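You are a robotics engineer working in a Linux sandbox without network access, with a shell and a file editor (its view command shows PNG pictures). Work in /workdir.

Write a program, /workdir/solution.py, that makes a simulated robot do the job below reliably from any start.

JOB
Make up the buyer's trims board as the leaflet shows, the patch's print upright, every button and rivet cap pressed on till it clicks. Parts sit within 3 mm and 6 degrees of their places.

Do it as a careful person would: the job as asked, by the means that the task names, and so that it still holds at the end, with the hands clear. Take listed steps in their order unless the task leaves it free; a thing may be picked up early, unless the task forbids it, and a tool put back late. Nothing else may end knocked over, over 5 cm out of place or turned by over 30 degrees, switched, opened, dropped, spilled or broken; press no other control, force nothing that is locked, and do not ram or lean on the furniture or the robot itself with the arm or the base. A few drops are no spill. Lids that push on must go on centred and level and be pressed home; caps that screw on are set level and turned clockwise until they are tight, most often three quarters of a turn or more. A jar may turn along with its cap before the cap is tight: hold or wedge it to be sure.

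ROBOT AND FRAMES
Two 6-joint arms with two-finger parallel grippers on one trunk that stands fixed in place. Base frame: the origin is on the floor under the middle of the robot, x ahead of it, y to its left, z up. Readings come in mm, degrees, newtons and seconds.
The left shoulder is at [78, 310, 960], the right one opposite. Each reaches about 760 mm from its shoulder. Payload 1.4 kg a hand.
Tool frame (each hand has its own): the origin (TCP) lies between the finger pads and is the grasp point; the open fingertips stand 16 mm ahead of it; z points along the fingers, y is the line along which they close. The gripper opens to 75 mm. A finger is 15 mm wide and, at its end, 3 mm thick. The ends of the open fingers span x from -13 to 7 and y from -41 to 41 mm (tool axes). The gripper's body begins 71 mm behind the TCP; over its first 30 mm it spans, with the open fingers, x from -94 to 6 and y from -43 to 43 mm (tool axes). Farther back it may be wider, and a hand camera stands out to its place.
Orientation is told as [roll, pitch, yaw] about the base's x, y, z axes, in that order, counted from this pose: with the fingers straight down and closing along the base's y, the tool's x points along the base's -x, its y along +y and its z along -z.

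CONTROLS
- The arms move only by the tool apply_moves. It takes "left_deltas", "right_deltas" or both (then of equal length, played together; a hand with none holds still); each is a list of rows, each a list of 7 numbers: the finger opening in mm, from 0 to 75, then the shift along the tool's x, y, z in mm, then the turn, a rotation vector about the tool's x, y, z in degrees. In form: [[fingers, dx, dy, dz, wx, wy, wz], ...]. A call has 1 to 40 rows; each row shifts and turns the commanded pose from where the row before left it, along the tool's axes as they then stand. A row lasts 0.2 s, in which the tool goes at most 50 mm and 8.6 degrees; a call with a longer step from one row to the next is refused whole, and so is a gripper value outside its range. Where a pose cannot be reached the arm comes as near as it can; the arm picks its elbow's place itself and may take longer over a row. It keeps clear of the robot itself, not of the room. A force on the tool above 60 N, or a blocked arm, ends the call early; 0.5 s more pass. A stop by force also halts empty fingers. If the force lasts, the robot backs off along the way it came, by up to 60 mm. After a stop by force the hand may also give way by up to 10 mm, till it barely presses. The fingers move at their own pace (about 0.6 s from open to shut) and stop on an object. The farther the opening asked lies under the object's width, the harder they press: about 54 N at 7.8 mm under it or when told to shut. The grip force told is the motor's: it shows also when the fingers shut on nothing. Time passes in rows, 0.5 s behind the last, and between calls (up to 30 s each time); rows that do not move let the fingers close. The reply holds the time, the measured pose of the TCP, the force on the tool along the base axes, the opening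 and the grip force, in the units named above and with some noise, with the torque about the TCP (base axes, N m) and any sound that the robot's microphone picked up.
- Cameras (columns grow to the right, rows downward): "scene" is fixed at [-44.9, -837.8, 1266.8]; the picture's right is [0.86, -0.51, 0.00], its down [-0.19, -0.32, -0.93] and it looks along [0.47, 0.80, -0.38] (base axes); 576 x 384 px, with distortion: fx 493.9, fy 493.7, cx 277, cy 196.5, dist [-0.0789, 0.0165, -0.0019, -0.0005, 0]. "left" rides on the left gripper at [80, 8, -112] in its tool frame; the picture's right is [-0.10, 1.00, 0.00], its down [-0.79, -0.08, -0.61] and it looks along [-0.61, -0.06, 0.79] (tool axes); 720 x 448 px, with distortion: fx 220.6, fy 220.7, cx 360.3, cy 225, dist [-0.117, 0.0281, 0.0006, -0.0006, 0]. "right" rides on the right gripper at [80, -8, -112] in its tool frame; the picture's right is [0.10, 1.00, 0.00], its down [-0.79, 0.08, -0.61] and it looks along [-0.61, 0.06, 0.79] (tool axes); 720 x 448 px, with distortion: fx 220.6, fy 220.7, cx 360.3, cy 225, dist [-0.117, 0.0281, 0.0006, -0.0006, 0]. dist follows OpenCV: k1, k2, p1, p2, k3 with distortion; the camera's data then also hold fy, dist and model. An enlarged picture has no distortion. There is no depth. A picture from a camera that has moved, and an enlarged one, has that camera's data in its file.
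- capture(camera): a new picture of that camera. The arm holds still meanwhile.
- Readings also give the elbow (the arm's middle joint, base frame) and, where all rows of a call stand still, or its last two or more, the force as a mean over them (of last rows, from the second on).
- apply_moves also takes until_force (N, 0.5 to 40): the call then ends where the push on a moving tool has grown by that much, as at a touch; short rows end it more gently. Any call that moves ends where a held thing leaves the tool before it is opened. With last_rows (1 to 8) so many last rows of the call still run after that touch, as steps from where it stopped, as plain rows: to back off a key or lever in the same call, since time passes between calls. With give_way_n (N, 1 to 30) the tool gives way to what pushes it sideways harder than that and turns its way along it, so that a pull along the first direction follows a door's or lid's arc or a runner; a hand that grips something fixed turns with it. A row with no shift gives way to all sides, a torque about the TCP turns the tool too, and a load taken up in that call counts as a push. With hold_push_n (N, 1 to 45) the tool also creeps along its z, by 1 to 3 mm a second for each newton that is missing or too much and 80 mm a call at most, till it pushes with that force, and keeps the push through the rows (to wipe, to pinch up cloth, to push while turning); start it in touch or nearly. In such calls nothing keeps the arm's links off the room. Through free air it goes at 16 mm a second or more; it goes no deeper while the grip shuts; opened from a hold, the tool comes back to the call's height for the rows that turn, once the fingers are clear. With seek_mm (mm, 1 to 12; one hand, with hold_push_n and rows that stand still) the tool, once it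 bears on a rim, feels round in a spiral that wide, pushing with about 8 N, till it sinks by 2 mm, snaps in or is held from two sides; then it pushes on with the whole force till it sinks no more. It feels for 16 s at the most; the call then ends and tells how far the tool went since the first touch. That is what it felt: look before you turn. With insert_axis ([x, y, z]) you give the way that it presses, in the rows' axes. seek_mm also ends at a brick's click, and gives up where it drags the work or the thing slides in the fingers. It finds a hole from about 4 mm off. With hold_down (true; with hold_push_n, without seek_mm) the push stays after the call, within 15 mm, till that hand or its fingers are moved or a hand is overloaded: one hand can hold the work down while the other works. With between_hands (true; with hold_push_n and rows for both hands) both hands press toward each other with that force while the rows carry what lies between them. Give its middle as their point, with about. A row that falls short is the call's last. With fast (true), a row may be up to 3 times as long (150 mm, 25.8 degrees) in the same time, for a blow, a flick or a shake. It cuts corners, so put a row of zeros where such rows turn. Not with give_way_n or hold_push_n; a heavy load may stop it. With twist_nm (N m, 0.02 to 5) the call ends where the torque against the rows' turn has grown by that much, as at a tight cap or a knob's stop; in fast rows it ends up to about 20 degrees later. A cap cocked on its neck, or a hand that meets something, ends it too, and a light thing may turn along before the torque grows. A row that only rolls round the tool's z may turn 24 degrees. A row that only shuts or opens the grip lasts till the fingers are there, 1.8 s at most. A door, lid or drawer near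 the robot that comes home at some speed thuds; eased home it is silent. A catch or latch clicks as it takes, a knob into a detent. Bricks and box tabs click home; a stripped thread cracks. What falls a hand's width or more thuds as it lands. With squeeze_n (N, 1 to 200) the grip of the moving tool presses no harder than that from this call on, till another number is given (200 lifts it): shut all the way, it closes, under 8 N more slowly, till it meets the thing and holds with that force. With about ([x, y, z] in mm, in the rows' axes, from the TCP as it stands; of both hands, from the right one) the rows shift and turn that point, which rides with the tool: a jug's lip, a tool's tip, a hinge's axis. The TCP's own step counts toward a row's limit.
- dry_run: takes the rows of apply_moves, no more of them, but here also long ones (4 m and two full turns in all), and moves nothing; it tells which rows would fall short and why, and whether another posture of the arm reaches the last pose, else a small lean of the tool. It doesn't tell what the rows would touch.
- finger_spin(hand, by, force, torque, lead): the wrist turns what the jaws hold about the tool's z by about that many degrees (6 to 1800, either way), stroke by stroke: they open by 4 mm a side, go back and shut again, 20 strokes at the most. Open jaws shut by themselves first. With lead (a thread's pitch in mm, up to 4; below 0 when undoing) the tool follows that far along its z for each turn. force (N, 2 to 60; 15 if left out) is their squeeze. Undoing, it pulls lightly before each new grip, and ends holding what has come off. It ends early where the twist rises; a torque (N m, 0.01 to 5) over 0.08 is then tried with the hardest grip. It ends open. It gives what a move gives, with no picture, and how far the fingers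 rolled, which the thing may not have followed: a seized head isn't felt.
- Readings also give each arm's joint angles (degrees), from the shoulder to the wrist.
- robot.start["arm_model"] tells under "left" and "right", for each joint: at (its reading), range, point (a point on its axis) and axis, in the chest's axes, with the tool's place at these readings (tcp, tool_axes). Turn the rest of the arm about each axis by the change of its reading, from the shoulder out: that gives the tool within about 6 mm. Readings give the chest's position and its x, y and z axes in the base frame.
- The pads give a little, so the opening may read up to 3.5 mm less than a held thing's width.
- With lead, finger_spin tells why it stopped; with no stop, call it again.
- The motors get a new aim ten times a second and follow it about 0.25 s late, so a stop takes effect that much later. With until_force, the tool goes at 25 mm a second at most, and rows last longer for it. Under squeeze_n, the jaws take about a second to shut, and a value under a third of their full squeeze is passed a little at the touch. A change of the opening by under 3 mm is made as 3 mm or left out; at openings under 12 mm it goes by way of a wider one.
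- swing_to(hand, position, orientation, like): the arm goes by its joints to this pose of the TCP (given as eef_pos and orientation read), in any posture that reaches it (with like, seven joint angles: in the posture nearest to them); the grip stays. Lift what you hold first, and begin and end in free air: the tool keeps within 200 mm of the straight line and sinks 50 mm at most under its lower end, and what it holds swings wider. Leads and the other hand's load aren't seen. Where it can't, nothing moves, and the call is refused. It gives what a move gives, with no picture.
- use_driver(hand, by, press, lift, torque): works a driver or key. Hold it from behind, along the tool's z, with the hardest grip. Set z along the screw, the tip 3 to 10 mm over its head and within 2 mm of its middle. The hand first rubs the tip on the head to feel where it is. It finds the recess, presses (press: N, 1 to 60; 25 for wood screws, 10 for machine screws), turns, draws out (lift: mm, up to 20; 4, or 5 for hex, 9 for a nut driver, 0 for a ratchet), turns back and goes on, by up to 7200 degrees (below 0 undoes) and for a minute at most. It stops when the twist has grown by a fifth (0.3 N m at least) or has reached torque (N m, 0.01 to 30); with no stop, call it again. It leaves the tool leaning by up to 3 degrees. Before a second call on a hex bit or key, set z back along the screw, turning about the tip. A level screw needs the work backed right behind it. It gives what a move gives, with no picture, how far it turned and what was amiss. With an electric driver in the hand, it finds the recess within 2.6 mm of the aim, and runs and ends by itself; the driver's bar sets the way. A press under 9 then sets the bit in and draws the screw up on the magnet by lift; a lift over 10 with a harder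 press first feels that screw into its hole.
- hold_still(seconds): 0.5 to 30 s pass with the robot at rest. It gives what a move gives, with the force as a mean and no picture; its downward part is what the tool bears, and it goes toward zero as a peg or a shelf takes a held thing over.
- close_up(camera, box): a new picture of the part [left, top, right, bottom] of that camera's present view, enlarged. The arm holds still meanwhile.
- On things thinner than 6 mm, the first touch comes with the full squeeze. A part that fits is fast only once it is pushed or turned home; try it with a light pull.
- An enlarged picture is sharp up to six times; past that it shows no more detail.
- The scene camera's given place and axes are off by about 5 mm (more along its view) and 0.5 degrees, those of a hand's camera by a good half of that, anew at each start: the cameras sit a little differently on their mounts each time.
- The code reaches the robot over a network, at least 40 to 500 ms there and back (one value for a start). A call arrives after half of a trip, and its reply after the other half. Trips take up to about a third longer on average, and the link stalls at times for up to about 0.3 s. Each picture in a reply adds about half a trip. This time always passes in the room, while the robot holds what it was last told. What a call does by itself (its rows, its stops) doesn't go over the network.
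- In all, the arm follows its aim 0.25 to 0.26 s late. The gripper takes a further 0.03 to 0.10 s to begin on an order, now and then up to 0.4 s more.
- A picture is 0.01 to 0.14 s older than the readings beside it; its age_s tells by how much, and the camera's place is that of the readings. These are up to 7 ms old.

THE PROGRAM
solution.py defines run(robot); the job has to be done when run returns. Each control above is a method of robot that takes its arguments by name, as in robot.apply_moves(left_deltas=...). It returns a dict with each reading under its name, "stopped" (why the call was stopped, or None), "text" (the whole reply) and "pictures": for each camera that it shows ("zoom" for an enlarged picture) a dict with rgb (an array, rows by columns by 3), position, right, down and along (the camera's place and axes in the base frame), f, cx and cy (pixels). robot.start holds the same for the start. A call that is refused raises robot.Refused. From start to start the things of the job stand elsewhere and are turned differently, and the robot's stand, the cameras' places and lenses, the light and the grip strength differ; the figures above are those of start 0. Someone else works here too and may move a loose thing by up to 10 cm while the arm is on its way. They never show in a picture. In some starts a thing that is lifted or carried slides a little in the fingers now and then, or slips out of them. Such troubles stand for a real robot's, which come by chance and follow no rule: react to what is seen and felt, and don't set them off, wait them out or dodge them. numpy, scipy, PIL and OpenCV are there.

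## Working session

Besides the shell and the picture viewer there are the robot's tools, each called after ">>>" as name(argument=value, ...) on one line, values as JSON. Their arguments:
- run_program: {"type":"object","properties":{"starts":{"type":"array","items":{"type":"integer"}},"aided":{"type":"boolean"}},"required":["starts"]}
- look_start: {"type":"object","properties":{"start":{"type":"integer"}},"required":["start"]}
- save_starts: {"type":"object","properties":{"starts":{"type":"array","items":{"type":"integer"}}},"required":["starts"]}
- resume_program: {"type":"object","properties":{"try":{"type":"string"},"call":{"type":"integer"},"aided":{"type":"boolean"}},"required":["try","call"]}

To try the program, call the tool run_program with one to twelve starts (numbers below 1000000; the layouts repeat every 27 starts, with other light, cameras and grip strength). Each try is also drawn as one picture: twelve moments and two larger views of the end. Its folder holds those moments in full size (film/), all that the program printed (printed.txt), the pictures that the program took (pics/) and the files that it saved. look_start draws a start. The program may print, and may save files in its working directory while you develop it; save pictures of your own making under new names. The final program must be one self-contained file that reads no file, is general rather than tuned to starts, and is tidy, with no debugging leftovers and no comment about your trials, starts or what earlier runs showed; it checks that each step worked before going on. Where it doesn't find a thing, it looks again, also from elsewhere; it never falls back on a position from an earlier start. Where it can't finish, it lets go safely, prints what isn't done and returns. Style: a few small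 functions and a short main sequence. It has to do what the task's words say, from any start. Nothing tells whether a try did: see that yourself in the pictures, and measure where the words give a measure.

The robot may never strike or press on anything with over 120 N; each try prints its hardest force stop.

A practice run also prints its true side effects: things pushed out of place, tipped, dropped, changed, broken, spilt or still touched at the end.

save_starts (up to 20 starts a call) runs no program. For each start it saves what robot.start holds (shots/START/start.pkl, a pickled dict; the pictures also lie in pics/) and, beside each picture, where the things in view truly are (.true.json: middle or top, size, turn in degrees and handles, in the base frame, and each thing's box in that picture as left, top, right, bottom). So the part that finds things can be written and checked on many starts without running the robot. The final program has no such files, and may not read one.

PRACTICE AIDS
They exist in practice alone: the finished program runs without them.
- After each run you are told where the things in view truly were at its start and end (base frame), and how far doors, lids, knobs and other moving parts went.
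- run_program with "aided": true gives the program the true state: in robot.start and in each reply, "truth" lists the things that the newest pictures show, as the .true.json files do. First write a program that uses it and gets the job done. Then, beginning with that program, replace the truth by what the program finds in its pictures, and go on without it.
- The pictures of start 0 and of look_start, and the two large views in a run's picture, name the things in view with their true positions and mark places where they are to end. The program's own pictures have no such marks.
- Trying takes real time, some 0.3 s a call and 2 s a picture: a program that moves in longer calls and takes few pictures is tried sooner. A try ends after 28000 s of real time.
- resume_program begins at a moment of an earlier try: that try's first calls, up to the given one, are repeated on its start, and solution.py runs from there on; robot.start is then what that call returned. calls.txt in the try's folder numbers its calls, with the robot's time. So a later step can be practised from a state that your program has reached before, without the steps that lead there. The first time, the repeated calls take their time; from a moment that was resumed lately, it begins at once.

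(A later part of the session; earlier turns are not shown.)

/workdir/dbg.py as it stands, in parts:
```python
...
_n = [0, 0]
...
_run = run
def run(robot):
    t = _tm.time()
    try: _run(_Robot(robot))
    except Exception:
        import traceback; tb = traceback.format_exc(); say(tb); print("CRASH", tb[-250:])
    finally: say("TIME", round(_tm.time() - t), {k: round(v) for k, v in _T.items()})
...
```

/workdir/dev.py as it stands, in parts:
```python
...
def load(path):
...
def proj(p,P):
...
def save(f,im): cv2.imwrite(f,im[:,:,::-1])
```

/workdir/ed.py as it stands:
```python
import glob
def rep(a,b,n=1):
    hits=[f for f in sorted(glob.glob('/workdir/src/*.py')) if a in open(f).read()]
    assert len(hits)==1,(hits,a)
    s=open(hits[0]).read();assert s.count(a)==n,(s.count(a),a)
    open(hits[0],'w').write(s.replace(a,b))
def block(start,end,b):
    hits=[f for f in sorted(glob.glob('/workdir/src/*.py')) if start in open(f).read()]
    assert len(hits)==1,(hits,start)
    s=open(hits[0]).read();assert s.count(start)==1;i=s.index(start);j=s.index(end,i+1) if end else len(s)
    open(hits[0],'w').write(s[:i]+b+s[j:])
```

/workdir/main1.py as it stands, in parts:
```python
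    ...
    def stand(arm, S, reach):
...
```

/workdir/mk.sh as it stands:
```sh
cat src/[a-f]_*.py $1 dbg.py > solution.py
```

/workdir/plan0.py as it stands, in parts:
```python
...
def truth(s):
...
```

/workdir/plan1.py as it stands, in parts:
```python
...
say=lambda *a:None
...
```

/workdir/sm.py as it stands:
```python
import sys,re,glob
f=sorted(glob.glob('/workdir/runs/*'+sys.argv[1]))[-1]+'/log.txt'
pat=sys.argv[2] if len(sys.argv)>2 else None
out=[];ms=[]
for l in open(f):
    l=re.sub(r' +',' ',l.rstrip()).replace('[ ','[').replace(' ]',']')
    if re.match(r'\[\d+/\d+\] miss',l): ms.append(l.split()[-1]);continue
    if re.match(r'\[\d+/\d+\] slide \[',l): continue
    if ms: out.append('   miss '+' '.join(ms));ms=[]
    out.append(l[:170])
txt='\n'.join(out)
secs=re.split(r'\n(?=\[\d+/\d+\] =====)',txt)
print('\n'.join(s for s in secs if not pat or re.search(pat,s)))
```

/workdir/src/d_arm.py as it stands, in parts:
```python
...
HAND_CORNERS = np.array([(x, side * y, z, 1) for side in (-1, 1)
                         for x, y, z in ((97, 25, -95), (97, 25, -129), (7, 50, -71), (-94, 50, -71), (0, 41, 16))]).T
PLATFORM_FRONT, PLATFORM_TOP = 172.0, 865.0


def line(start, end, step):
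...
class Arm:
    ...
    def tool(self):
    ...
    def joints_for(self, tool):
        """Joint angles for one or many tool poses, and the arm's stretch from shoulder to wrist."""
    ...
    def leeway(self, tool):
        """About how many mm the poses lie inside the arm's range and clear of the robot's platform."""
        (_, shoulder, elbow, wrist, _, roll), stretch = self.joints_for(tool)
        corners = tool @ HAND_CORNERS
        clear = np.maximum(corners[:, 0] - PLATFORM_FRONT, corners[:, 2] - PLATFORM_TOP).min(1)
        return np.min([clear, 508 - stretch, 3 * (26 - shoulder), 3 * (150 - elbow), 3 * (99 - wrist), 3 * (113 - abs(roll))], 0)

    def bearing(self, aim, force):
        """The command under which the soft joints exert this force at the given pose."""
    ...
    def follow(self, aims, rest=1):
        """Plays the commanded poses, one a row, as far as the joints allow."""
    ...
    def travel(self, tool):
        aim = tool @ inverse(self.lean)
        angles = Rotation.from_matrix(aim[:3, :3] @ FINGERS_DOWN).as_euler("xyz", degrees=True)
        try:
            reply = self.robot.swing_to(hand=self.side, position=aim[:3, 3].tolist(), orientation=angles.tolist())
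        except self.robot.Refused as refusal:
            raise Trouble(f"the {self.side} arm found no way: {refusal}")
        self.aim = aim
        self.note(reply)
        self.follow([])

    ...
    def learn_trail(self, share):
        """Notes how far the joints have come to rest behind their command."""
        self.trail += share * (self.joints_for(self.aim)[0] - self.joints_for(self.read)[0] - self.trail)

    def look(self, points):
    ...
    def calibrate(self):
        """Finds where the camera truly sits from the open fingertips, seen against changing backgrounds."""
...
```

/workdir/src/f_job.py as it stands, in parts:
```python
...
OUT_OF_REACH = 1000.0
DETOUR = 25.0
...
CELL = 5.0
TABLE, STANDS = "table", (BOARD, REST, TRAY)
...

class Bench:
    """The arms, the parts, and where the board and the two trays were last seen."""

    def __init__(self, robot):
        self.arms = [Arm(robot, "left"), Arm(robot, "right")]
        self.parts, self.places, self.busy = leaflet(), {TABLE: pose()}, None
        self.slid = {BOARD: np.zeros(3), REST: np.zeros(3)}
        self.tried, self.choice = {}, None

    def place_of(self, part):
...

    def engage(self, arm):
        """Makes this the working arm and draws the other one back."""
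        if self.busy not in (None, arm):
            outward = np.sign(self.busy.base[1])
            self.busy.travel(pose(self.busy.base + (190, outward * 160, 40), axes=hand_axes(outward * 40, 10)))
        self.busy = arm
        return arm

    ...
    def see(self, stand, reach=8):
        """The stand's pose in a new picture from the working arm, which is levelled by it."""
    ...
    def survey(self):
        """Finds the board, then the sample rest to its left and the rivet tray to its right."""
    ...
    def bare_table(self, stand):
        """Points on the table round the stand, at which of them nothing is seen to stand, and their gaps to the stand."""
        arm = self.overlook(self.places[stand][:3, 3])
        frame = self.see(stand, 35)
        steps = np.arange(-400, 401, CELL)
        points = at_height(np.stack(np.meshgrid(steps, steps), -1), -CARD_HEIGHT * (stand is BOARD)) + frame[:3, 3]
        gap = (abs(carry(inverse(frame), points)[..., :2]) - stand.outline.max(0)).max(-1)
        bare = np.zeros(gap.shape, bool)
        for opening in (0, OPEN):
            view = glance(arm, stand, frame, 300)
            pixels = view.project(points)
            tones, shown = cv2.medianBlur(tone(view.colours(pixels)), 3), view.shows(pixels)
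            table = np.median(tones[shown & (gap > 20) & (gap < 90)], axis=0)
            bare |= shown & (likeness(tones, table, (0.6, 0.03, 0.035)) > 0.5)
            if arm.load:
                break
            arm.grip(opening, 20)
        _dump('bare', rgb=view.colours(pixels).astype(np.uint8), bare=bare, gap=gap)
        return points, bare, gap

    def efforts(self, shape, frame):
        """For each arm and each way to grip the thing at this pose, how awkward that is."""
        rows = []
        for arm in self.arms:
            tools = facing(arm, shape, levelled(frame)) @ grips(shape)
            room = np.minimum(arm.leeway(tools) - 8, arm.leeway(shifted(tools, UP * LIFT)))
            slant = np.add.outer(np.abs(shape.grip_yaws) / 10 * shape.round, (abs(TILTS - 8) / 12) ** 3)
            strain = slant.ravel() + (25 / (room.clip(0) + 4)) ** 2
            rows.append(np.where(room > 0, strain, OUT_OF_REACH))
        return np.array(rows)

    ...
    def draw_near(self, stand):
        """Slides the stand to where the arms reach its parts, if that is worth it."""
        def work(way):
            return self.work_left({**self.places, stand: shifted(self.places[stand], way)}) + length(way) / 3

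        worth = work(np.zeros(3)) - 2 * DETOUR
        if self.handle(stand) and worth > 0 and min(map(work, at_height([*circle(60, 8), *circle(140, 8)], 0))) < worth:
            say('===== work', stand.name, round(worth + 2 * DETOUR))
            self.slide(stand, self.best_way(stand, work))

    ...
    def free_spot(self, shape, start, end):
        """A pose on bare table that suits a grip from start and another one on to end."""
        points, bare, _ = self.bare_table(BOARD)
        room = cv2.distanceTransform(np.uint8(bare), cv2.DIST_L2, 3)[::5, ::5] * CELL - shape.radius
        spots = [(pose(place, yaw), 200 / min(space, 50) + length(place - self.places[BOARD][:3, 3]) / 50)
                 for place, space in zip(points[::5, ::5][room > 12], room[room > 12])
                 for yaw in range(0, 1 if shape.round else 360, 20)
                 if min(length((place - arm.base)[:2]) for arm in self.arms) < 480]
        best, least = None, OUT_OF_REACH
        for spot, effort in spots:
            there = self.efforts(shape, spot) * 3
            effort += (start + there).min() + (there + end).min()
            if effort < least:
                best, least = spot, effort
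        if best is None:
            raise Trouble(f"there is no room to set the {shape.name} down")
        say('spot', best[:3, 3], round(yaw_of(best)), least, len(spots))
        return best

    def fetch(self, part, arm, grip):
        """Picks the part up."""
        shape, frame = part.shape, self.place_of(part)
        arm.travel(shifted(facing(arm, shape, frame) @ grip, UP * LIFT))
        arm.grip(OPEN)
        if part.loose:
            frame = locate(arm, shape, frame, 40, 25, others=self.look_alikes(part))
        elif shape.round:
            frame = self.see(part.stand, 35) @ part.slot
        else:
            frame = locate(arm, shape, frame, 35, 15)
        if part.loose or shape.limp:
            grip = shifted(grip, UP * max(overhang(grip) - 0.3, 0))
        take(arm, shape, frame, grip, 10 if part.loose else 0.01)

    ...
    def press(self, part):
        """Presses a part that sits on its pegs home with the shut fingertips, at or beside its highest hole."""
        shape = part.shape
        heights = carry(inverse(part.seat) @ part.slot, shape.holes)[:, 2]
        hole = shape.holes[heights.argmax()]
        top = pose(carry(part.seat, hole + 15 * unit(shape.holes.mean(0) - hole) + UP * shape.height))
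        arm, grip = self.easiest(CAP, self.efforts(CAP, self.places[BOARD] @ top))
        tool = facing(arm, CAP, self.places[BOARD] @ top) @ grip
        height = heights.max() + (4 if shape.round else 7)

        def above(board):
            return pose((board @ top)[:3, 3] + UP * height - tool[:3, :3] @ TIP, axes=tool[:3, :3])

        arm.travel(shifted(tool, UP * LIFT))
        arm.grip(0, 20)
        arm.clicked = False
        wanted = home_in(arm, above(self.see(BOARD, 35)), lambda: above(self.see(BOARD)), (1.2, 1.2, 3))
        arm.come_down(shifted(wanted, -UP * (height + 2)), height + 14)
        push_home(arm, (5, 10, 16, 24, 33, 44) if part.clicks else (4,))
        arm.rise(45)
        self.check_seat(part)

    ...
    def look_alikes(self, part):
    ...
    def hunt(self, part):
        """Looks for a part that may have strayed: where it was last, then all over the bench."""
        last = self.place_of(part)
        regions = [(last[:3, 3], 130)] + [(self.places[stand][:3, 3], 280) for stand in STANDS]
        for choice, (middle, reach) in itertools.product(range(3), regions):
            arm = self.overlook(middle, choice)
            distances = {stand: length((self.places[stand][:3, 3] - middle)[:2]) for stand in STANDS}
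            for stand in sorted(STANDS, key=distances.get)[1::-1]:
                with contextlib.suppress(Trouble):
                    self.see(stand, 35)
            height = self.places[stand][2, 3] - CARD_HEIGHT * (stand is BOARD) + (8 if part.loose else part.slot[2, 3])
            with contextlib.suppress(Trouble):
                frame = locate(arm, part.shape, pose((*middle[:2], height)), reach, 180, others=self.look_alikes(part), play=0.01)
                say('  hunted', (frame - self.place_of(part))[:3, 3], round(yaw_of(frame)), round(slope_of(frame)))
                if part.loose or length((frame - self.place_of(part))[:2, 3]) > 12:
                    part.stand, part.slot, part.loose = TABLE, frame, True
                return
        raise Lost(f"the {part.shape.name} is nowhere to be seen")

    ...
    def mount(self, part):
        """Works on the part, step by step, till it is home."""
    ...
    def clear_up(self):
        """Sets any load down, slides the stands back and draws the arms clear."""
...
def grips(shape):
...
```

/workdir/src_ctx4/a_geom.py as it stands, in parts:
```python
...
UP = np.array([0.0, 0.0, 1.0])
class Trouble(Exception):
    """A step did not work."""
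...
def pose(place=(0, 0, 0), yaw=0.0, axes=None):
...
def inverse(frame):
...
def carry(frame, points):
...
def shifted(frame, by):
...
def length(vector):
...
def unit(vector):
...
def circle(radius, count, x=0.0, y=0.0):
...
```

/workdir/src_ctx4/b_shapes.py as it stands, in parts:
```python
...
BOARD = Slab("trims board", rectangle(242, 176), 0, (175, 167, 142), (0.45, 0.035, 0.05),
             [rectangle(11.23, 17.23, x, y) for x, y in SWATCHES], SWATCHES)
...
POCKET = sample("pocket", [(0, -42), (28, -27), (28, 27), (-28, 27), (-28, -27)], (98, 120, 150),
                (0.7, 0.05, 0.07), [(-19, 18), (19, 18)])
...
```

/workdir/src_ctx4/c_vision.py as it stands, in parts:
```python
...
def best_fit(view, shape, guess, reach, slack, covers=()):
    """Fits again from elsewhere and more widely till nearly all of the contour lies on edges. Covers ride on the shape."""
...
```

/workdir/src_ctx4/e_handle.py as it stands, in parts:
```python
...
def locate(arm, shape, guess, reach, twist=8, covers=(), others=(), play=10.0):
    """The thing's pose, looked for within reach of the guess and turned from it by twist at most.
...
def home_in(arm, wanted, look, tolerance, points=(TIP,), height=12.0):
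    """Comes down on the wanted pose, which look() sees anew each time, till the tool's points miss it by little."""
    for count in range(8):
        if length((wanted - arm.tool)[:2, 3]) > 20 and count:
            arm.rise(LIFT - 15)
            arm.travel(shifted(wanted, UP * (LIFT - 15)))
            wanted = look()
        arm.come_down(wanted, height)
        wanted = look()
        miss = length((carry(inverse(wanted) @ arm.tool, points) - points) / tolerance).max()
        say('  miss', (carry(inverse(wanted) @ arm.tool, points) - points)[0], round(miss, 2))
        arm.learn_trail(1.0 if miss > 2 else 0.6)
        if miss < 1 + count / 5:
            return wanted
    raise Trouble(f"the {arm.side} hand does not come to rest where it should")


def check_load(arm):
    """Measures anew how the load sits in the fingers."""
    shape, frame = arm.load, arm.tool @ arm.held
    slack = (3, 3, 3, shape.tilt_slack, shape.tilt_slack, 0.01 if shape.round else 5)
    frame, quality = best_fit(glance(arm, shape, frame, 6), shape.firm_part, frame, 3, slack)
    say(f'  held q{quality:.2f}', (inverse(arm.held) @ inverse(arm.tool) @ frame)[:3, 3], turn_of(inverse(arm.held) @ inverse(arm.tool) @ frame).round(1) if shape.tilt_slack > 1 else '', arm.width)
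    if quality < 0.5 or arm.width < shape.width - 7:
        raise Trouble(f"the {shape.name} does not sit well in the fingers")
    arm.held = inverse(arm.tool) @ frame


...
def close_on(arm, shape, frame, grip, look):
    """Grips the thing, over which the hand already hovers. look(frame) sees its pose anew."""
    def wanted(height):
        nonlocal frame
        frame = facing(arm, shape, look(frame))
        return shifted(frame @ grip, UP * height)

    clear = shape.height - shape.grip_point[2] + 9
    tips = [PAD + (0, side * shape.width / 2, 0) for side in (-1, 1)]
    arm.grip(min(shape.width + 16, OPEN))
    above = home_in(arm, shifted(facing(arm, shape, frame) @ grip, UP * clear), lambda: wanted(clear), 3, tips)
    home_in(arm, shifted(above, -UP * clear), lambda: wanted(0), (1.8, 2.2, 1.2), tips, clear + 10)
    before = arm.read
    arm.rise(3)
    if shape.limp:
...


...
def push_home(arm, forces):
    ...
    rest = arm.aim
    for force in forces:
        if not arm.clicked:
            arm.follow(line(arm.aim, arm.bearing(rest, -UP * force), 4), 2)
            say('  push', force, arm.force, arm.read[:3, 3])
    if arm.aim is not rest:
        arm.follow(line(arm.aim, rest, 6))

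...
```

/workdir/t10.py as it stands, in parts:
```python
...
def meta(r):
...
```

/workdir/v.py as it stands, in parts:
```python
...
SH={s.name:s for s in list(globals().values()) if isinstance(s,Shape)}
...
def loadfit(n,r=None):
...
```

```bash
cd /workdir && python3 - <<'E'
import pickle,sys,time,glob,plan0
exec(''.join(open(f).read() for f in sorted(glob.glob('src/[a-f]_*.py'))))
np.set_printoptions(precision=0,suppress=True,linewidth=200)
b=Bench(plan0.R);B,Rs,Y,_=plan0.truth(4)
p=b.parts[0];tool=Rs@p.slot@grips(POCKET)[:9];a=b.arms[0]
for t in (tool,shifted(tool,UP*70)):
    (_, shoulder, elbow, wrist, _, roll), stretch = a.joints_for(t)
    corners = t @ HAND_CORNERS
    clear = np.maximum(corners[:, 0] - PLATFORM_FRONT, corners[:, 2] - PLATFORM_TOP).min(1)
    print(np.array([clear, 508 - stretch, 3 * (26 - shoulder), 3 * (150 - elbow), 3 * (99 - wrist), 3 * (113 - abs(roll))]))
print((tool@HAND_CORNERS)[0])
E
cat dev.py | head -40; ls shots/4 shots/4/pics
```

```text
[[  5.  -4. -11. -18. -25. -30. -34. -41. -55.]
 [218. 231. 242. 253. 263. 272. 280. 286. 291.]
 [273. 281. 288. 293. 298. 301. 302. 301. 298.]
 [115. 105.  96.  87.  80.  73.  67.  63.  59.]
 [168. 178. 188. 197. 206. 214. 221. 227. 233.]
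 [183. 176. 169. 162. 155. 147. 140. 132. 124.]]
[[ 74.  66.  57.  47.  36.  25.  13.   1. -11.]
 [198. 208. 218. 228. 237. 246. 254. 261. 268.]
 [303. 312. 320. 327. 332. 337. 340. 341. 340.]
 [132. 123. 115. 107.  99.  93.  87.  81.  76.]
 [120. 129. 137. 144. 151. 158. 163. 169. 173.]
 [183. 176. 169. 162. 155. 147. 140. 132. 124.]]
[[177. 177. 253. 348. 262. 194. 194. 287. 382. 290.]
 [486. 486. 432. 398. 438. 533. 533. 526. 492. 515.]
 [870. 904. 846. 846. 758. 870. 904. 846. 846. 758.]
 [  1.   1.   1.   1.   1.   1.   1.   1.   1.   1.]]
import numpy as np, cv2, json, glob
from scipy.spatial.transform import Rotation as Rot
np.set_printoptions(precision=2,suppress=True,linewidth=200)
def load(path):
    d=json.load(open(path.replace('.png','.json')))
    d={k:(np.array(v) if isinstance(v,list) else v) for k,v in d.items()}
    d['rgb']=cv2.imread(path)[:,:,::-1].copy();return d
def Kof(p): return np.array([[p['f'],0,p['cx']],[0,p.get('fy',p['f']),p['cy']],[0,0,1]])
def proj(p,P):
    Rc=np.array([p['right'],p['down'],p['along']]);X=(np.asarray(P,float)-p['position'])@Rc.T
    return projc(p,X)
def projc(p,X):
    x=X[...,0]/X[...,2];y=X[...,1]/X[...,2]
    if 'dist' in p:
        k1,k2,p1,p2,k3=p['dist'];r=x*x+y*y;g=1+k1*r+k2*r*r+k3*r**3
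        x,y=x*g+2*p1*x*y+p2*(r+2*x*x),y*g+p1*(r+2*y*y)+2*p2*x*y
    return np.stack([p['f']*x+p['cx'],p.get('fy',p['f'])*y+p['cy']],-1)
def rect(p,R,t,xr,yr,s,z=0):
    xs=np.arange(xr[0],xr[1]+1e-6,1/s);ys=np.arange(yr[1],yr[0]-1e-6,-1/s)
    X,Y=np.meshgrid(xs,ys);P=np.stack([X,Y,np.full_like(X,z)],-1)@R.T+t
    uv=projc(p,P).astype(np.float32)
    return cv2.remap(p['rgb'],uv[...,0],uv[...,1],cv2.INTER_CUBIC)
def grid(im,xr,yr,s,step=10):
    im=im.copy()
    for x in range(int(np.ceil(xr[0]/step))*step,int(xr[1])+1,step):
        u=int(round((x-xr[0])*s));im[:,u]=im[:,u]*0.7+np.array([0,0,70]);cv2.putText(im,str(x),(u+2,12),0,0.4,(255,0,0))
    for y in range(int(np.ceil(yr[0]/step))*step,int(yr[1])+1,step):
        v=int(round((yr[1]-y)*s));im[v]=im[v]*0.7+np.array([0,0,70]);cv2.putText(im,str(y),(2,v-2),0,0.4,(255,0,0))
    return im
def save(f,im): cv2.imwrite(f,im[:,:,::-1])
shots/4:
pics
start.pkl

shots/4/pics:
000_left.json
000_left.png
000_left.true.json
000_right.json
000_right.png
000_right.true.json
000_scene.json
000_scene.png
000_scene.true.json
```

```bash
cd /workdir && python3 - <<'E'
from dev import *
out=[]
for s in (4,19):
  for c in ('left','scene'):
    p=load(f'shots/{s}/pics/000_{c}.png');im=cv2.resize(p['rgb'],None,fx=1.3,fy=1.3);im=np.uint8(255*(im/255)**0.7)
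    for y in (400,450,500,550):
        P=np.array([(x,y,855) for x in np.linspace(0,160,30)]);uv=proj(p,P)*1.3
        for u in uv: cv2.circle(im,tuple(np.int32(u).tolist()),1,(255,0,0),-1)
    P=np.array([(160,y,855) for y in np.linspace(100,550,40)]);uv=proj(p,P)*1.3
    for u in uv: cv2.circle(im,tuple(np.int32(u).tolist()),1,(255,255,0),-1)
    o=np.zeros((583,936 if c=='left' else 749,3),np.uint8);o[:im.shape[0],:im.shape[1]]=im;out.append(o)
save('/tmp/a.png',np.vstack([np.hstack(out[:2]),np.hstack(out[2:])]))
E
```

```text
<stdin>:8: RuntimeWarning: invalid value encountered in cast
```

View /tmp/a.png

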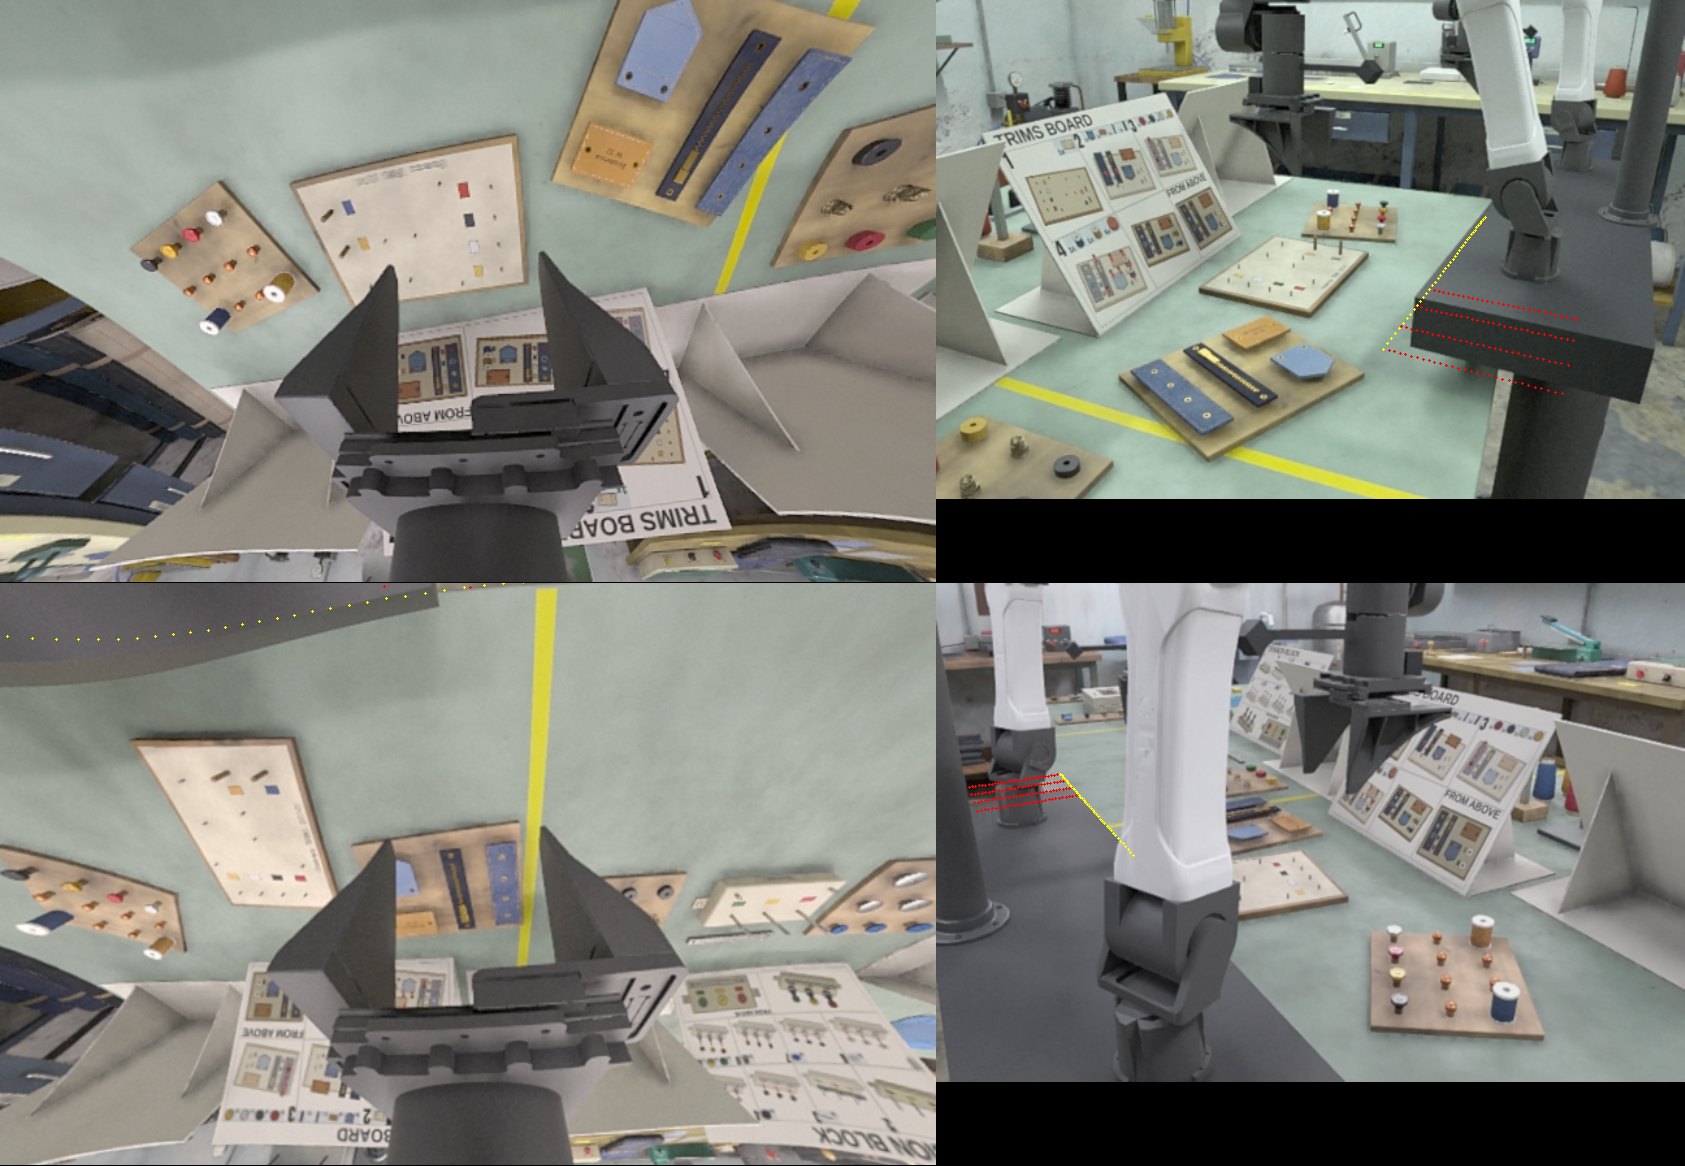

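```bash
cd /workdir && python3 - <<'E'
from ed import *
rep('PLATFORM_FRONT, PLATFORM_TOP = 172.0, 865.0\n','PLATFORM = np.array([[172.0], [452.0], [865.0]])\n')
rep('''        corners = tool @ HAND_CORNERS
        clear = np.maximum(corners[:, 0] - PLATFORM_FRONT, corners[:, 2] - PLATFORM_TOP).min(1)
''','''        clear = (abs(tool @ HAND_CORNERS)[:, :3] - PLATFORM).max(1).min(1)
''')
block('''        room = cv2.distanceTransform(np.uint8(bare), cv2.DIST_L2, 3)[::5, ::5] * CELL - shape.radius''','''        if best is None:
            raise Trouble(f"there is no room''','''        room = cv2.distanceTransform(np.uint8(bare), cv2.DIST_L2, 3) * CELL
        places = [place for place in points[::5, ::5][room[::5, ::5] > shape.width / 2 + 15]
                  if min(length((place - arm.base)[:2]) for arm in self.arms) < 480]
        best, least = None, OUT_OF_REACH
        for place, yaw in itertools.product(places, range(0, 1 if shape.round else 360, 20)):
            spot = pose(place, yaw)
            cells = (carry(spot, shape.cloud if shape.round else shape.points) - points[0, 0])[:, 1::-1] / CELL
            space = room[tuple(np.int32(cells.round()).clip(0, len(room) - 1).T)].min()
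            if space > 12:
                there = self.efforts(shape, spot) * 3
                effort = ((start + there).min() + (there + end).min() + 200 / min(space, 50)
                          + length(place - self.places[BOARD][:3, 3]) / 50)
                if effort < least:
                    best, least = spot, effort
''')
rep("least, len(spots))","least, len(places))")
E
python3 plan1.py 4 9 14 18 20 23
```

```text
 4 438/-87 L10 L0 L10 L10 L20 L10 L30 L15 L10 L15 L25 L35!23 L20 L30 L15 R20 5
 9 352/79 L10>L10 <s[-40   0]t10> L5 L10>L5 L10>L10 R0 R5 R0 R5 R0 R10 R5 R5 R10 R10 R15 R15 6
14 543/89 <t[-100  -20]t25> L20>R15 <s[-120    0]t20> L10 L10>R10 L10>R10 R10 R10 R10 R10 R10 R15 R10 R15 R15 R15 R20 R25 9
18 427/13 <t[-60 -60]t10> L10>L10 L0 L10>L5 L20>L10 R5 R5 R5 R5 R20 R10 R25 R30 R15 R20 R25 R25 9
20 450/13 L10>R0 L15 L5>L10 L5>L10 R10 R10 R10 R10 R15 R10 R20 R30 R15 R20 R30 R25 5
23 544/-95 <t[-200  -20]t15> L5 L30!45>R10 L15 L15 R35!24 L25 R30 R25 R25 R15 R15 R10 R25 R20 R30 R15 7
```

```bash
cd /workdir && cat v.py t10.py | head -70; python3 sm.py 035_start10 'black' | head -40
```

```text
import pickle,glob,time
exec(''.join(open(f).read() for f in sorted(glob.glob('/workdir/src/[a-c]_*.py'))))
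from mont import mont
np.set_printoptions(precision=2,suppress=True,linewidth=200)
def cam(p):
    U,_,V=np.linalg.svd(np.array([p['right'],p['down'],p['along']]).T);return pose(p['position'],axes=U@V)
def mk(p): v=View(p,cam(p));v.im=p['rgb'].copy();return v
def draw(v,shape,T,col=(255,0,255)):
    _,P,_=shape.contour(carry(inverse(T),v.camera[:3,3]))
    for u in v.project(carry(T,P)):
        if abs(u).max()<3000: cv2.circle(v.im,(int(u[0]*16),int(u[1]*16)),8,col,-1,cv2.LINE_AA,4)
def show(vs,cols=3,s=.85): mont([v.im[::-1,::-1,::-1] for v in vs],cols,'/tmp/a.png',s)
import os,sys
SH={s.name:s for s in list(globals().values()) if isinstance(s,Shape)}
def rundir(r=None):
    ds=sorted(glob.glob('/workdir/runs/*'+(str(r) if r else '')+('*' if r and '_' not in str(r) and len(str(r))==3 else '')));return ds[-1]
def loadfit(n,r=None):
    d=pickle.load(open(f'{rundir(r)}/fit{n:04d}.pkl','rb'));vs=[]
    for x in d['views']:
        im=cv2.imdecode(x['png'],1);v=View(dict(rgb=im,f=x['f'],cx=x['c'][0],cy=x['c'][1]),x['camera']);v.free=np.float32(cv2.imdecode(x['free'],0));v.im=im;vs.append(v)
    d['views']=vs;d['shape']=SH[d['name']];return d
def crop(v,s,T,size=300,label='',fill=.6,mask=True):
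    Q,P,_=s.contour(carry(inverse(T),v.camera[:3,3]));u=v.project(carry(T,np.vstack([P,Q])));uc=u.clip(0,v.im.shape[1::-1]);c=(uc.min(0)+uc.max(0))/2;sc=size*(fill if s.round else .92)/max(np.ptp(uc,axis=0).max(),20)
    M=np.array([[-sc,0,size/2+sc*c[0]],[0,-sc,size/2+sc*c[1]]]);im=cv2.warpAffine(v.im,M,(size,size),flags=cv2.INTER_CUBIC)
    if mask:
        m=cv2.warpAffine(v.free,M,(size,size))>.5;im[cv2.dilate(np.uint8(m),np.ones((2,2)))>m]=(255,255,0)
    for p in u@M[:,:2].T+M[:,2]:
        if abs(p).max()<2000: cv2.circle(im,(int(p[0]*16),int(p[1]*16)),10,(0,255,255),-1,cv2.LINE_AA,4)
    cv2.putText(im,label,(3,14),0,.5,(255,0,255),1)
    return im[:,:,::-1]
if __name__=='__main__':
    r=sys.argv[1] if sys.argv[1]!='.' else None;size=int(sys.argv[2]);out=[]
    for n in sys.argv[3:]:
        d=loadfit(int(n),r);out.append(crop(d['views'][-1],d['shape'],d['T'],size,f"{n} q{d['q']:.2f}"))
    mont(out,min(len(out),1800//size),'/tmp/a.png')
from v import *
def meta(r):
    out=[]
    for f in sorted(glob.glob(rundir(r)+'/fit*.pkl')):
        d=pickle.load(open(f,'rb'));out.append((int(f[-8:-4]),d['name'],d['T0'],d['T'],d['q'],d['a'],d['views'][0]['camera']))
    return out
if __name__=='__main__':
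  for r in sys.argv[1:]:
    m=meta(r);print(r)
    for i in range(1,len(m)):
        if m[i-1][1]=='rivet board' and SH[m[i][1]].round:
            j=i
            while j+1<len(m) and m[j+1][1]==m[i][1] and m[j+1][5][0][0]==10: j+=1
            print('  ',m[i][0],m[i][1][:6],(m[i][3]-m[i][2])[:3,3].round(1),round(m[i][4],2),'| end-tray',(m[j][3]-m[i][2])[:3,3].round(1),round(m[j][4],2))
[130/386] ===== black button [-94. -12.]
[130/386] grip right yaw 0 tilt 25 6.8
   miss 0.98 0.37
[133/399] gripped [-0.33 0.26 -0.07] 17.5
[135/404] held q0.86 [-0.08 0. -0.22] 17.5
   miss 2.86 2.06 3.23 2.96 3.19 0.64
[143/419] held q0.73 [5.01 0.19 -3.47] 17.5
[143/419] lowered [-5.38 1.7 -2.23] 0
   miss 0.59
[146/424] held q0.76 [0.48 0.06 -0.33] 17.5
[146/424] lowered [0.73 -0.47 0.46] 0
[146/425] push 4 [0.5 -0.5 4.9] [413.2 111.2 782.7]
[146/426] push 9 [-1.4 -2.2 7.7] [412.6 110.6 781.]
[146/427] push 15 [0.8 0.8 16.8] [410.9 110.8 780.]
[149/433] seat [9.02 -3.24 -0.27]
[149/434] grip left yaw 0 tilt 10 0.1
   miss 1.37 0.41 0.35
[156/453] gripped [-1.14 0.29 -1.4] 17.5
[159/458] held q0.60 [-0.07 -1.18 -1.4] 17.9
   miss 39.26 39.3 90.8
[178/481] (trouble) the left arm found no way: it found no way there; nothing mo
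[178/481] TROUBLE the left arm found no way: it found no way there; nothing moved
[178/483] (trouble) the left arm found no way: it found no way there; nothing mo
[178/483] TROUBLE the left arm found no way: it found no way there; nothing moved
[178/484] (trouble) the left arm found no way: it found no way there; nothing mo
[178/484] TROUBLE the left arm found no way: it found no way there; nothing moved
[178/485] (trouble) the left arm found no way: it found no way there; nothing mo
[178/485] TROUBLE the left arm found no way: it found no way there; nothing moved
[178/486] (trouble) the left arm found no way: it found no way there; nothing mo
[178/486] TROUBLE the left arm found no way: it found no way there; nothing moved
[178/487] (trouble) the left arm found no way: it found no way there; nothing mo
[178/487] TROUBLE the left arm found no way: it found no way there; nothing moved
[178/488] (trouble) the left arm found no way: it found no way there; nothing mo
[178/488] TROUBLE the left arm found no way: it found no way there; nothing moved
[178/489] (trouble) the left arm found no way: it found no way there; nothing mo
[178/489] TROUBLE the left arm found no way: it found no way there; nothing moved
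[178/490] (trouble) the left arm found no way: it found no way there; nothing mo
[178/490] TROUBLE the left arm found no way: it found no way there; nothing moved
[178/491] (trouble) the left arm found no way: it found no way there; nothing mo
[178/491] TROUBLE the left arm found no way: it found no way there; nothing moved
```

```bash
cd /workdir && cat > t14.py <<'E'
from t10 import *
rows=[]
for r in sorted(glob.glob('runs/03[35]_*')):
    r=r[5:];m=meta(r);first=True
    for i,x in enumerate(m):
        if SH[x[1]].round and x[5][0][0]==3:
            d=loadfit(x[0],r);v=d['views'][0];s=d['shape'];o=[]
            ah=unit((d['T0']-v.camera)[:3,3]*(1,1,0));A=np.array([ah,np.cross(UP,ah),UP])
            for sl in (3,0.6,0.3):
                T,q=best_fit(v,s,d['T0'],3,(sl,sl,3)+tuple(x[5][0][3:]));o+=[*(A@(T-d['T0'])[:3,3]),q]
            rows.append((r,x[0],x[1],first,np.array(o)));first=False
        elif x[1]=='rivet board': first=True
pickle.dump(rows,open('/tmp/t14.pkl','wb'))
for f in (True,False):
    X=np.array([x[4] for x in rows if x[3]==f]);print(f,len(X),'\n mean',X.mean(0),'\n sd',X.std(0))
for x in rows:
    if abs(x[4][[0,1,2]]).max()>1.3 or x[4][3]<.75: print(*x)
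E
time python3 t14.py
```

```text
True 110 
 mean [ 0.09 -0.02  0.04  0.94  0.04 -0.03  0.07  0.94  0.02 -0.    0.07  0.94] 
 sd [0.63 0.12 0.47 0.09 0.42 0.23 0.41 0.09 0.22 0.12 0.36 0.09]
False 126 
 mean [-0.22  0.06  0.12  0.92 -0.15  0.02  0.06  0.92 -0.07  0.02  0.01  0.92] 
 sd [0.79 0.77 0.49 0.1  0.21 0.34 0.6  0.1  0.1  0.24 0.51 0.11]
033_start18 96 silver button True [ 1.07 -0.71 -0.48  0.36  0.03 -2.19  1.47  0.32  0.06  0.86 -0.04  0.32]
033_start18 97 silver button False [-6.04  8.55 -2.59  0.34 -0.28  3.49 -6.26  0.24 -0.15  2.38 -5.53  0.23]
035_start10 143 black button False [ 5.12 -0.15 -3.47  0.72 -0.14 -0.03  0.12  0.75 -0.05 -0.03  0.05  0.75]
035_start10 146 black button False [ 0.43  0.02 -0.29  0.73  0.08  0.03 -0.06  0.74  0.02  0.04 -0.02  0.76]
035_start10 159 black button False [ 0.01 -1.42 -0.79  0.6   0.01 -1.35 -0.83  0.61  0.02 -1.21 -0.9   0.6 ]
035_start15 261 rivet cap True [ 1.38  0.01 -0.33  0.98  0.95  0.02  0.01  1.    0.42  0.04  0.42  1.  ]
035_start15 271 spool True [ 1.31 -0.13 -0.44  0.89  1.06 -0.13 -0.26  0.94  0.58 -0.1   0.13  0.94]
035_start17 183 rivet cap False [-1.64  0.03  1.1   1.   -1.03  0.02  0.72  1.   -0.4   0.02  0.32  1.  ]
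035_start2 288 spool False [-0.89  0.1   0.49  0.74 -0.52  0.13  0.28  0.67 -0.16  0.    0.08  0.6 ]
035_start6 315 silver button True [-1.35  0.05  1.58  0.97 -0.93  0.05  1.18  0.96 -0.42  0.05  0.71  0.95]
035_start6 343 rivet cap True [-1.32  0.01  1.44  1.   -0.98  0.02  1.06  1.   -0.49  0.02  0.51  1.  ]
035_start6 363 rivet cap False [-1.63 -0.04  0.9   0.95 -0.54 -0.06  0.3   0.97 -0.16 -0.06  0.08  0.92]
035_start6 455 spool False [ 0.2  -0.21 -0.05  0.7   0.21 -0.2  -0.05  0.73  0.07 -0.12  0.    0.71]
035_start8 155 rivet cap True [ 2.34  0.09 -1.35  1.    1.01  0.09 -0.57  1.    0.33  0.08 -0.17  0.87]
real	0m55.030s
user	1m45.438s
sys	0m2.201s
```

```bash
cd /workdir && python3 st.py 033 035 | cut -c1-260 | head -70; grep -h "push 44" runs/03[35]_*/log.txt | head -20
```

```text
033_start12 P33 P33 P33 P33 P44 P33 P33 P33 P33 | troubles 7
033_start18 g4 g4 g4 P33 P33 P44 P33 P33 P24 | troubles 8
033_start7 g9 g9 g9 g4 P24 P16 P24 P24 P24 P16 | troubles 7
033_start9 g9 P16 P16 g15 P16 g15 g9 g15 g0 g9 P10 | troubles 2
035_start1  | troubles 12
035_start10 P33 P33 | troubles 11
035_start11  | troubles 0
035_start13  | troubles 11
035_start15 P16 P24 P24 P33 g15 P16 P10 g0 g0 g9 | troubles 2
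035_start16  | troubles 12
035_start17 P44 P44 P44 P44 g4 g9 g15 g9 P5 g9 | troubles 0
035_start2 g9 g4 g4 g4 P24 P24 P33 P24 P33 P16 | troubles 0
035_start20  | troubles 0
035_start5  | troubles 0
035_start6 g15 g15 g15 P10 P10 g15 g15 P16 P5 | troubles 7
035_start8 g15 P33 g15 P16 P24 P33 P33 P24 P44 P44 | troubles 0
pocket tries {1: 7, 2: 2, 3: 2} low sd [0.6  0.74 2.03] z [ 5.13  8.04 11.7 ] q [0.22 0.93] h1 [-0.61  0.2   0.2 ] [1.59 5.44 2.06]
zip tries {1: 8, 3: 1} low sd [1.08 0.64 2.1 ] z [0.53 1.72 6.16] q [0.65 0.94] h1 [-0.05  0.74 -1.57] [0.39 1.6  1.21]
fly tries {1: 6, 2: 3} low sd [0.59 0.4  2.32] z [2.23 4.71 8.33] q [0.82 0.95] h1 [-0.01  0.23  0.05] [0.08 0.4  0.35]
gold tries {1: 9} low sd [0.67 0.57 0.62] z [-0.01  1.2   1.54] q [0.83 0.92] h1 [0.17 0.02 0.06] [0.29 0.1  0.36]
silver tries {1: 8, 2: 1} low sd [0.55 0.56 1.08] z [0.54 1.23 3.62] q [0.3  0.92] h1 [ 0.07 -0.21  0.18] [0.82 0.68 0.76]
black tries {1: 8, 2: 1, 4: 1} low sd [1.66 0.95 2.26] z [-0.79  2.14  5.96] q [0.6  0.88] h1 [-0.05 -0.11 -0.16] [0.54 0.35 0.45]
red tries {1: 9} low sd [0.68 0.69 1.11] z [0.75 2.22 3.62] q [0.86 0.96] h1 [ 0.27  0.02 -0.17] [0.6  0.07 0.53]
rivet tries {1: 47, 2: 5, 3: 1, 4: 1} low sd [0.73 0.77 1.87] z [0.57 1.89 4.72] q [0.83 1.  ] h1 [0.07 0.   0.07] [0.65 0.05 0.47]
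spool tries {1: 16} low sd [0.43 0.55 0.36] z [0.04 0.39 1.12] q [0.69 0.82] h1 [ 0.16 -0.12  0.03] [0.64 0.14 0.41]
patch tries {1: 7, 2: 1} low sd [0.3  0.69 2.49] z [0.4  3.52 7.4 ] q [0.85 0.94] h1 [ 0.02 -0.08  0.45] [0.29 0.09 0.48]
home_in n [(1, 18), (2, 81), (3, 41), (4, 19), (5, 8), (6, 6)]
0 155 rms [1.29 3.26 1.02 0.69] slope -0.0381688774118284
1 74 rms [1.41 0.88 1.22 0.73] slope -0.3340350766736579
2 33 rms [1.76 0.83 1.41 0.75] slope -0.3937660533311515
3 14 rms [2.06 0.91 1.82 0.66] slope -0.6443610768960055
[170/589]   push 44 [-1.8 -1.1 41.1] [492.5 -83.1 775.6]
[207/712]   push 44 [-0.8  0.4 38.8] [ 465.9 -143.8  774. ]
[213/732]   push 44 [-0.1 -1.5 42.3] [ 470.8 -147.6  775.6]
[218/752]   push 44 [-2.6 -1.7 39.7] [ 465.6 -143.7  773.9]
[224/772]   push 44 [ 2.1  0.4 42.2] [ 468.5 -149.1  776.1]
[229/792]   push 44 [ 0.7 -1.  42. ] [ 468.7 -143.8  775.5]
[176/654]   push 44 [-0.6 -0.3 41.8] [338.8 146.5 772.7]
[124/332]   push 44 [-2.   0.6 44.1] [477.9  33.  774.6]
[133/376]   push 44 [-1.4  0.4 44.8] [479.6  34.  774.1]
[183/552]   push 44 [-3.6  1.1 43.9] [513.5 132.9 775.2]
[187/570]   push 44 [-2.   0.6 44.2] [514.9 132.5 775.1]
[76/237]   push 44 [-1.7 -1.3 42.1] [520.2  60.  765.1]
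[90/288]   push 44 [ 2.2 -2.1 43.2] [523.9  95.5 765.2]
[110/378]   push 44 [ 0.9 -0.8 43.1] [529.5 130.9 765.3]
[125/431]   push 44 [-0.1 -0.1 42. ] [532.5 167.7 765.2]
[98/296]   push 44 [ 0.   0.1 42.8] [504.   82.6 773.3]
[209/685]   push 44 [-0.4 -0.4 40.5] [421.8 135.8 774.1]
[223/740]   push 44 [-0.5  0.3 41.7] [383.5 144.4 775.7]
```

```bash
cd /workdir && python3 - <<'E'
from ed import *
rep('''    slack = (3, 3, 3, shape.tilt_slack, shape.tilt_slack, 0.01 if shape.round else 5)
''','''    sideways, twist = (0.6, 0.01) if shape.round else (3, 5)
    slack = (sideways, sideways, 3, shape.tilt_slack, shape.tilt_slack, twist)
''')
rep('''        except self.robot.Refused as refusal:
            raise Trouble(f"the {self.side} arm found no way: {refusal}")
''','''        except self.robot.Refused:
            say('  no swing')
            return self.follow(line(self.aim, aim, 25))
''')
rep('''        self.trail += share * (self.joints_for(self.aim)[0] - self.joints_for(self.read)[0] - self.trail)
''','''        lag = self.joints_for(self.aim)[0] - self.joints_for(self.read)[0]
        _dump_lag(self.side, lag)
        self.trail += share * (lag.clip(-2, 2) - self.trail)
''')
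rep('''        arm.learn_trail(1.0 if miss > 2 else 0.6)
''','''        arm.learn_trail(max(0.9 / (count + 1), 0.4) if miss < 5 else 0.9)
''')
rep('''    raise Trouble(f"the {arm.side} hand does not come to rest''','''    arm.trail = trail
    raise Trouble(f"the {arm.side} hand does not come to rest''')
rep('''    for count in range(8):
        if length((wanted''','''    trail = arm.trail.copy()
    for count in range(8):
        if length((wanted''')
rep("shape.grip_point[2] + 9","shape.grip_point[2] + 12")
rep('''    for force in forces:
        if not arm.clicked:
            arm.follow(line(arm.aim, arm.bearing(rest, -UP * force), 4), 2)
            say('  push', force, arm.force, arm.read[:3, 3])
''','''    with contextlib.suppress(Trouble):
        for force in itertools.takewhile(lambda _: not arm.clicked, forces):
            arm.follow(line(arm.aim, arm.bearing(rest, -UP * force), 4), 2)
            say('  push', force, arm.force, arm.read[:3, 3])
''')
rep("(5, 10, 16, 24, 33, 44)","(5, 10, 16, 24, 33, 42, 50)")
rep("(25 / (room.clip(0) + 4)) ** 2","(25 / (room.clip(0) + 2)) ** 2")
rep('''        if part.loose:
            frame = locate(arm, shape, frame, 40, 25, others=self.look_alikes(part))
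        elif shape.round:
            frame = self.see(part.stand, 35) @ part.slot
        else:
            frame = locate(arm, shape, frame, 35, 15)
''','''        if shape.round and part.stand is not TABLE:
            frame = self.see(part.stand, 35) @ part.slot
        else:
            frame = locate(arm, shape, frame, 40, 25, others=self.look_alikes(part))
''')
rep('''                if part.loose or length((frame - self.place_of(part))[:2, 3]) > 12:
                    part.stand, part.slot, part.loose = TABLE, frame, True
                return
''','''                if abs(frame[2, 3] - height) > 20:
                    continue
                if part.loose or length((frame - self.place_of(part))[:2, 3]) > 12:
                    part.stand, part.loose = self.stand_under(frame), True
                    part.slot = inverse(self.places[part.stand]) @ frame
                return
''')
rep('''    def engage(self, arm):''','''    def stand_under(self, frame):
        return next((stand for stand in STANDS if gap_to(stand, self.places[stand], frame[:3, 3]) < 0), TABLE)

    def engage(self, arm):''')
rep("gap = (abs(carry(inverse(frame), points)[..., :2]) - stand.outline.max(0)).max(-1)","gap = gap_to(stand, frame, points)")
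rep('''class Bench:''','''def gap_to(stand, frame, points):
    return (abs(carry(inverse(frame), points)[..., :2]) - stand.outline.max(0)).max(-1)


class Bench:''')
block('''def run(robot):''',None,'''def make_up(bench):
    for arm in bench.arms:
        bench.engage(arm).calibrate()
    bench.survey()
    try:
        for part in bench.parts:
            bench.mount(part)
    finally:
        bench.clear_up()


def run(robot):
    bench = Bench(robot)
    try:
        make_up(bench)
    except (Trouble, Lost) as reason:
        print("Stopped:", reason)
    left = [part.shape.name for part in bench.parts if not part.done]
    print("Not done: " + ", ".join(left) if left else "The board is made up.")
''')
E
cat >> dbg.py <<'E'
_lag = open("lag.txt", "w")
def _dump_lag(side, lag): print(_n[0], int(side == "left"), *lag.round(2), file=_lag, flush=True)
E
sh mk.sh; python3 plan1.py 2 8 23 24
```

```text
 2 414/163 L5 L5 L10 L10 R20 R25 R35!23 R10>L15 R15 R15>L10 R15 R15 R25 R25 R25 R30 5
 8 431/167 L10 L40!65 L15 L20 L25 L20 L30 L25 R20 L35!23 R15 R15 R25 R25 R25 R30 5
23 544/-95 <t[-200  -20]t15> L0 <s[-20   0]t10> L5 L10 L15 R35!25 L25 R30 R25 R25 R15 R15 R10 R25 R20 R30 R15 8
24 457/22 L5>L20 L10 L5>L10 L15>R5 R10 R10 R10 R10 R15 R15 R25 R15>L15 R20 R25 R35!24 R35!23 8
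```

```bash
cd /workdir && python3 - <<'E'
from ed import *
rep("work(np.zeros(3)) - 2 * DETOUR","work(np.zeros(3)) - 1.5 * DETOUR")
rep("round(worth + 2 * DETOUR)","round(worth + 1.5 * DETOUR)")
E
sh mk.sh; df -h /workdir | tail -1; du -sh runs
```

```text
/dev/vda        252G  4.9G   77G   6% /
3.3G	runs
```

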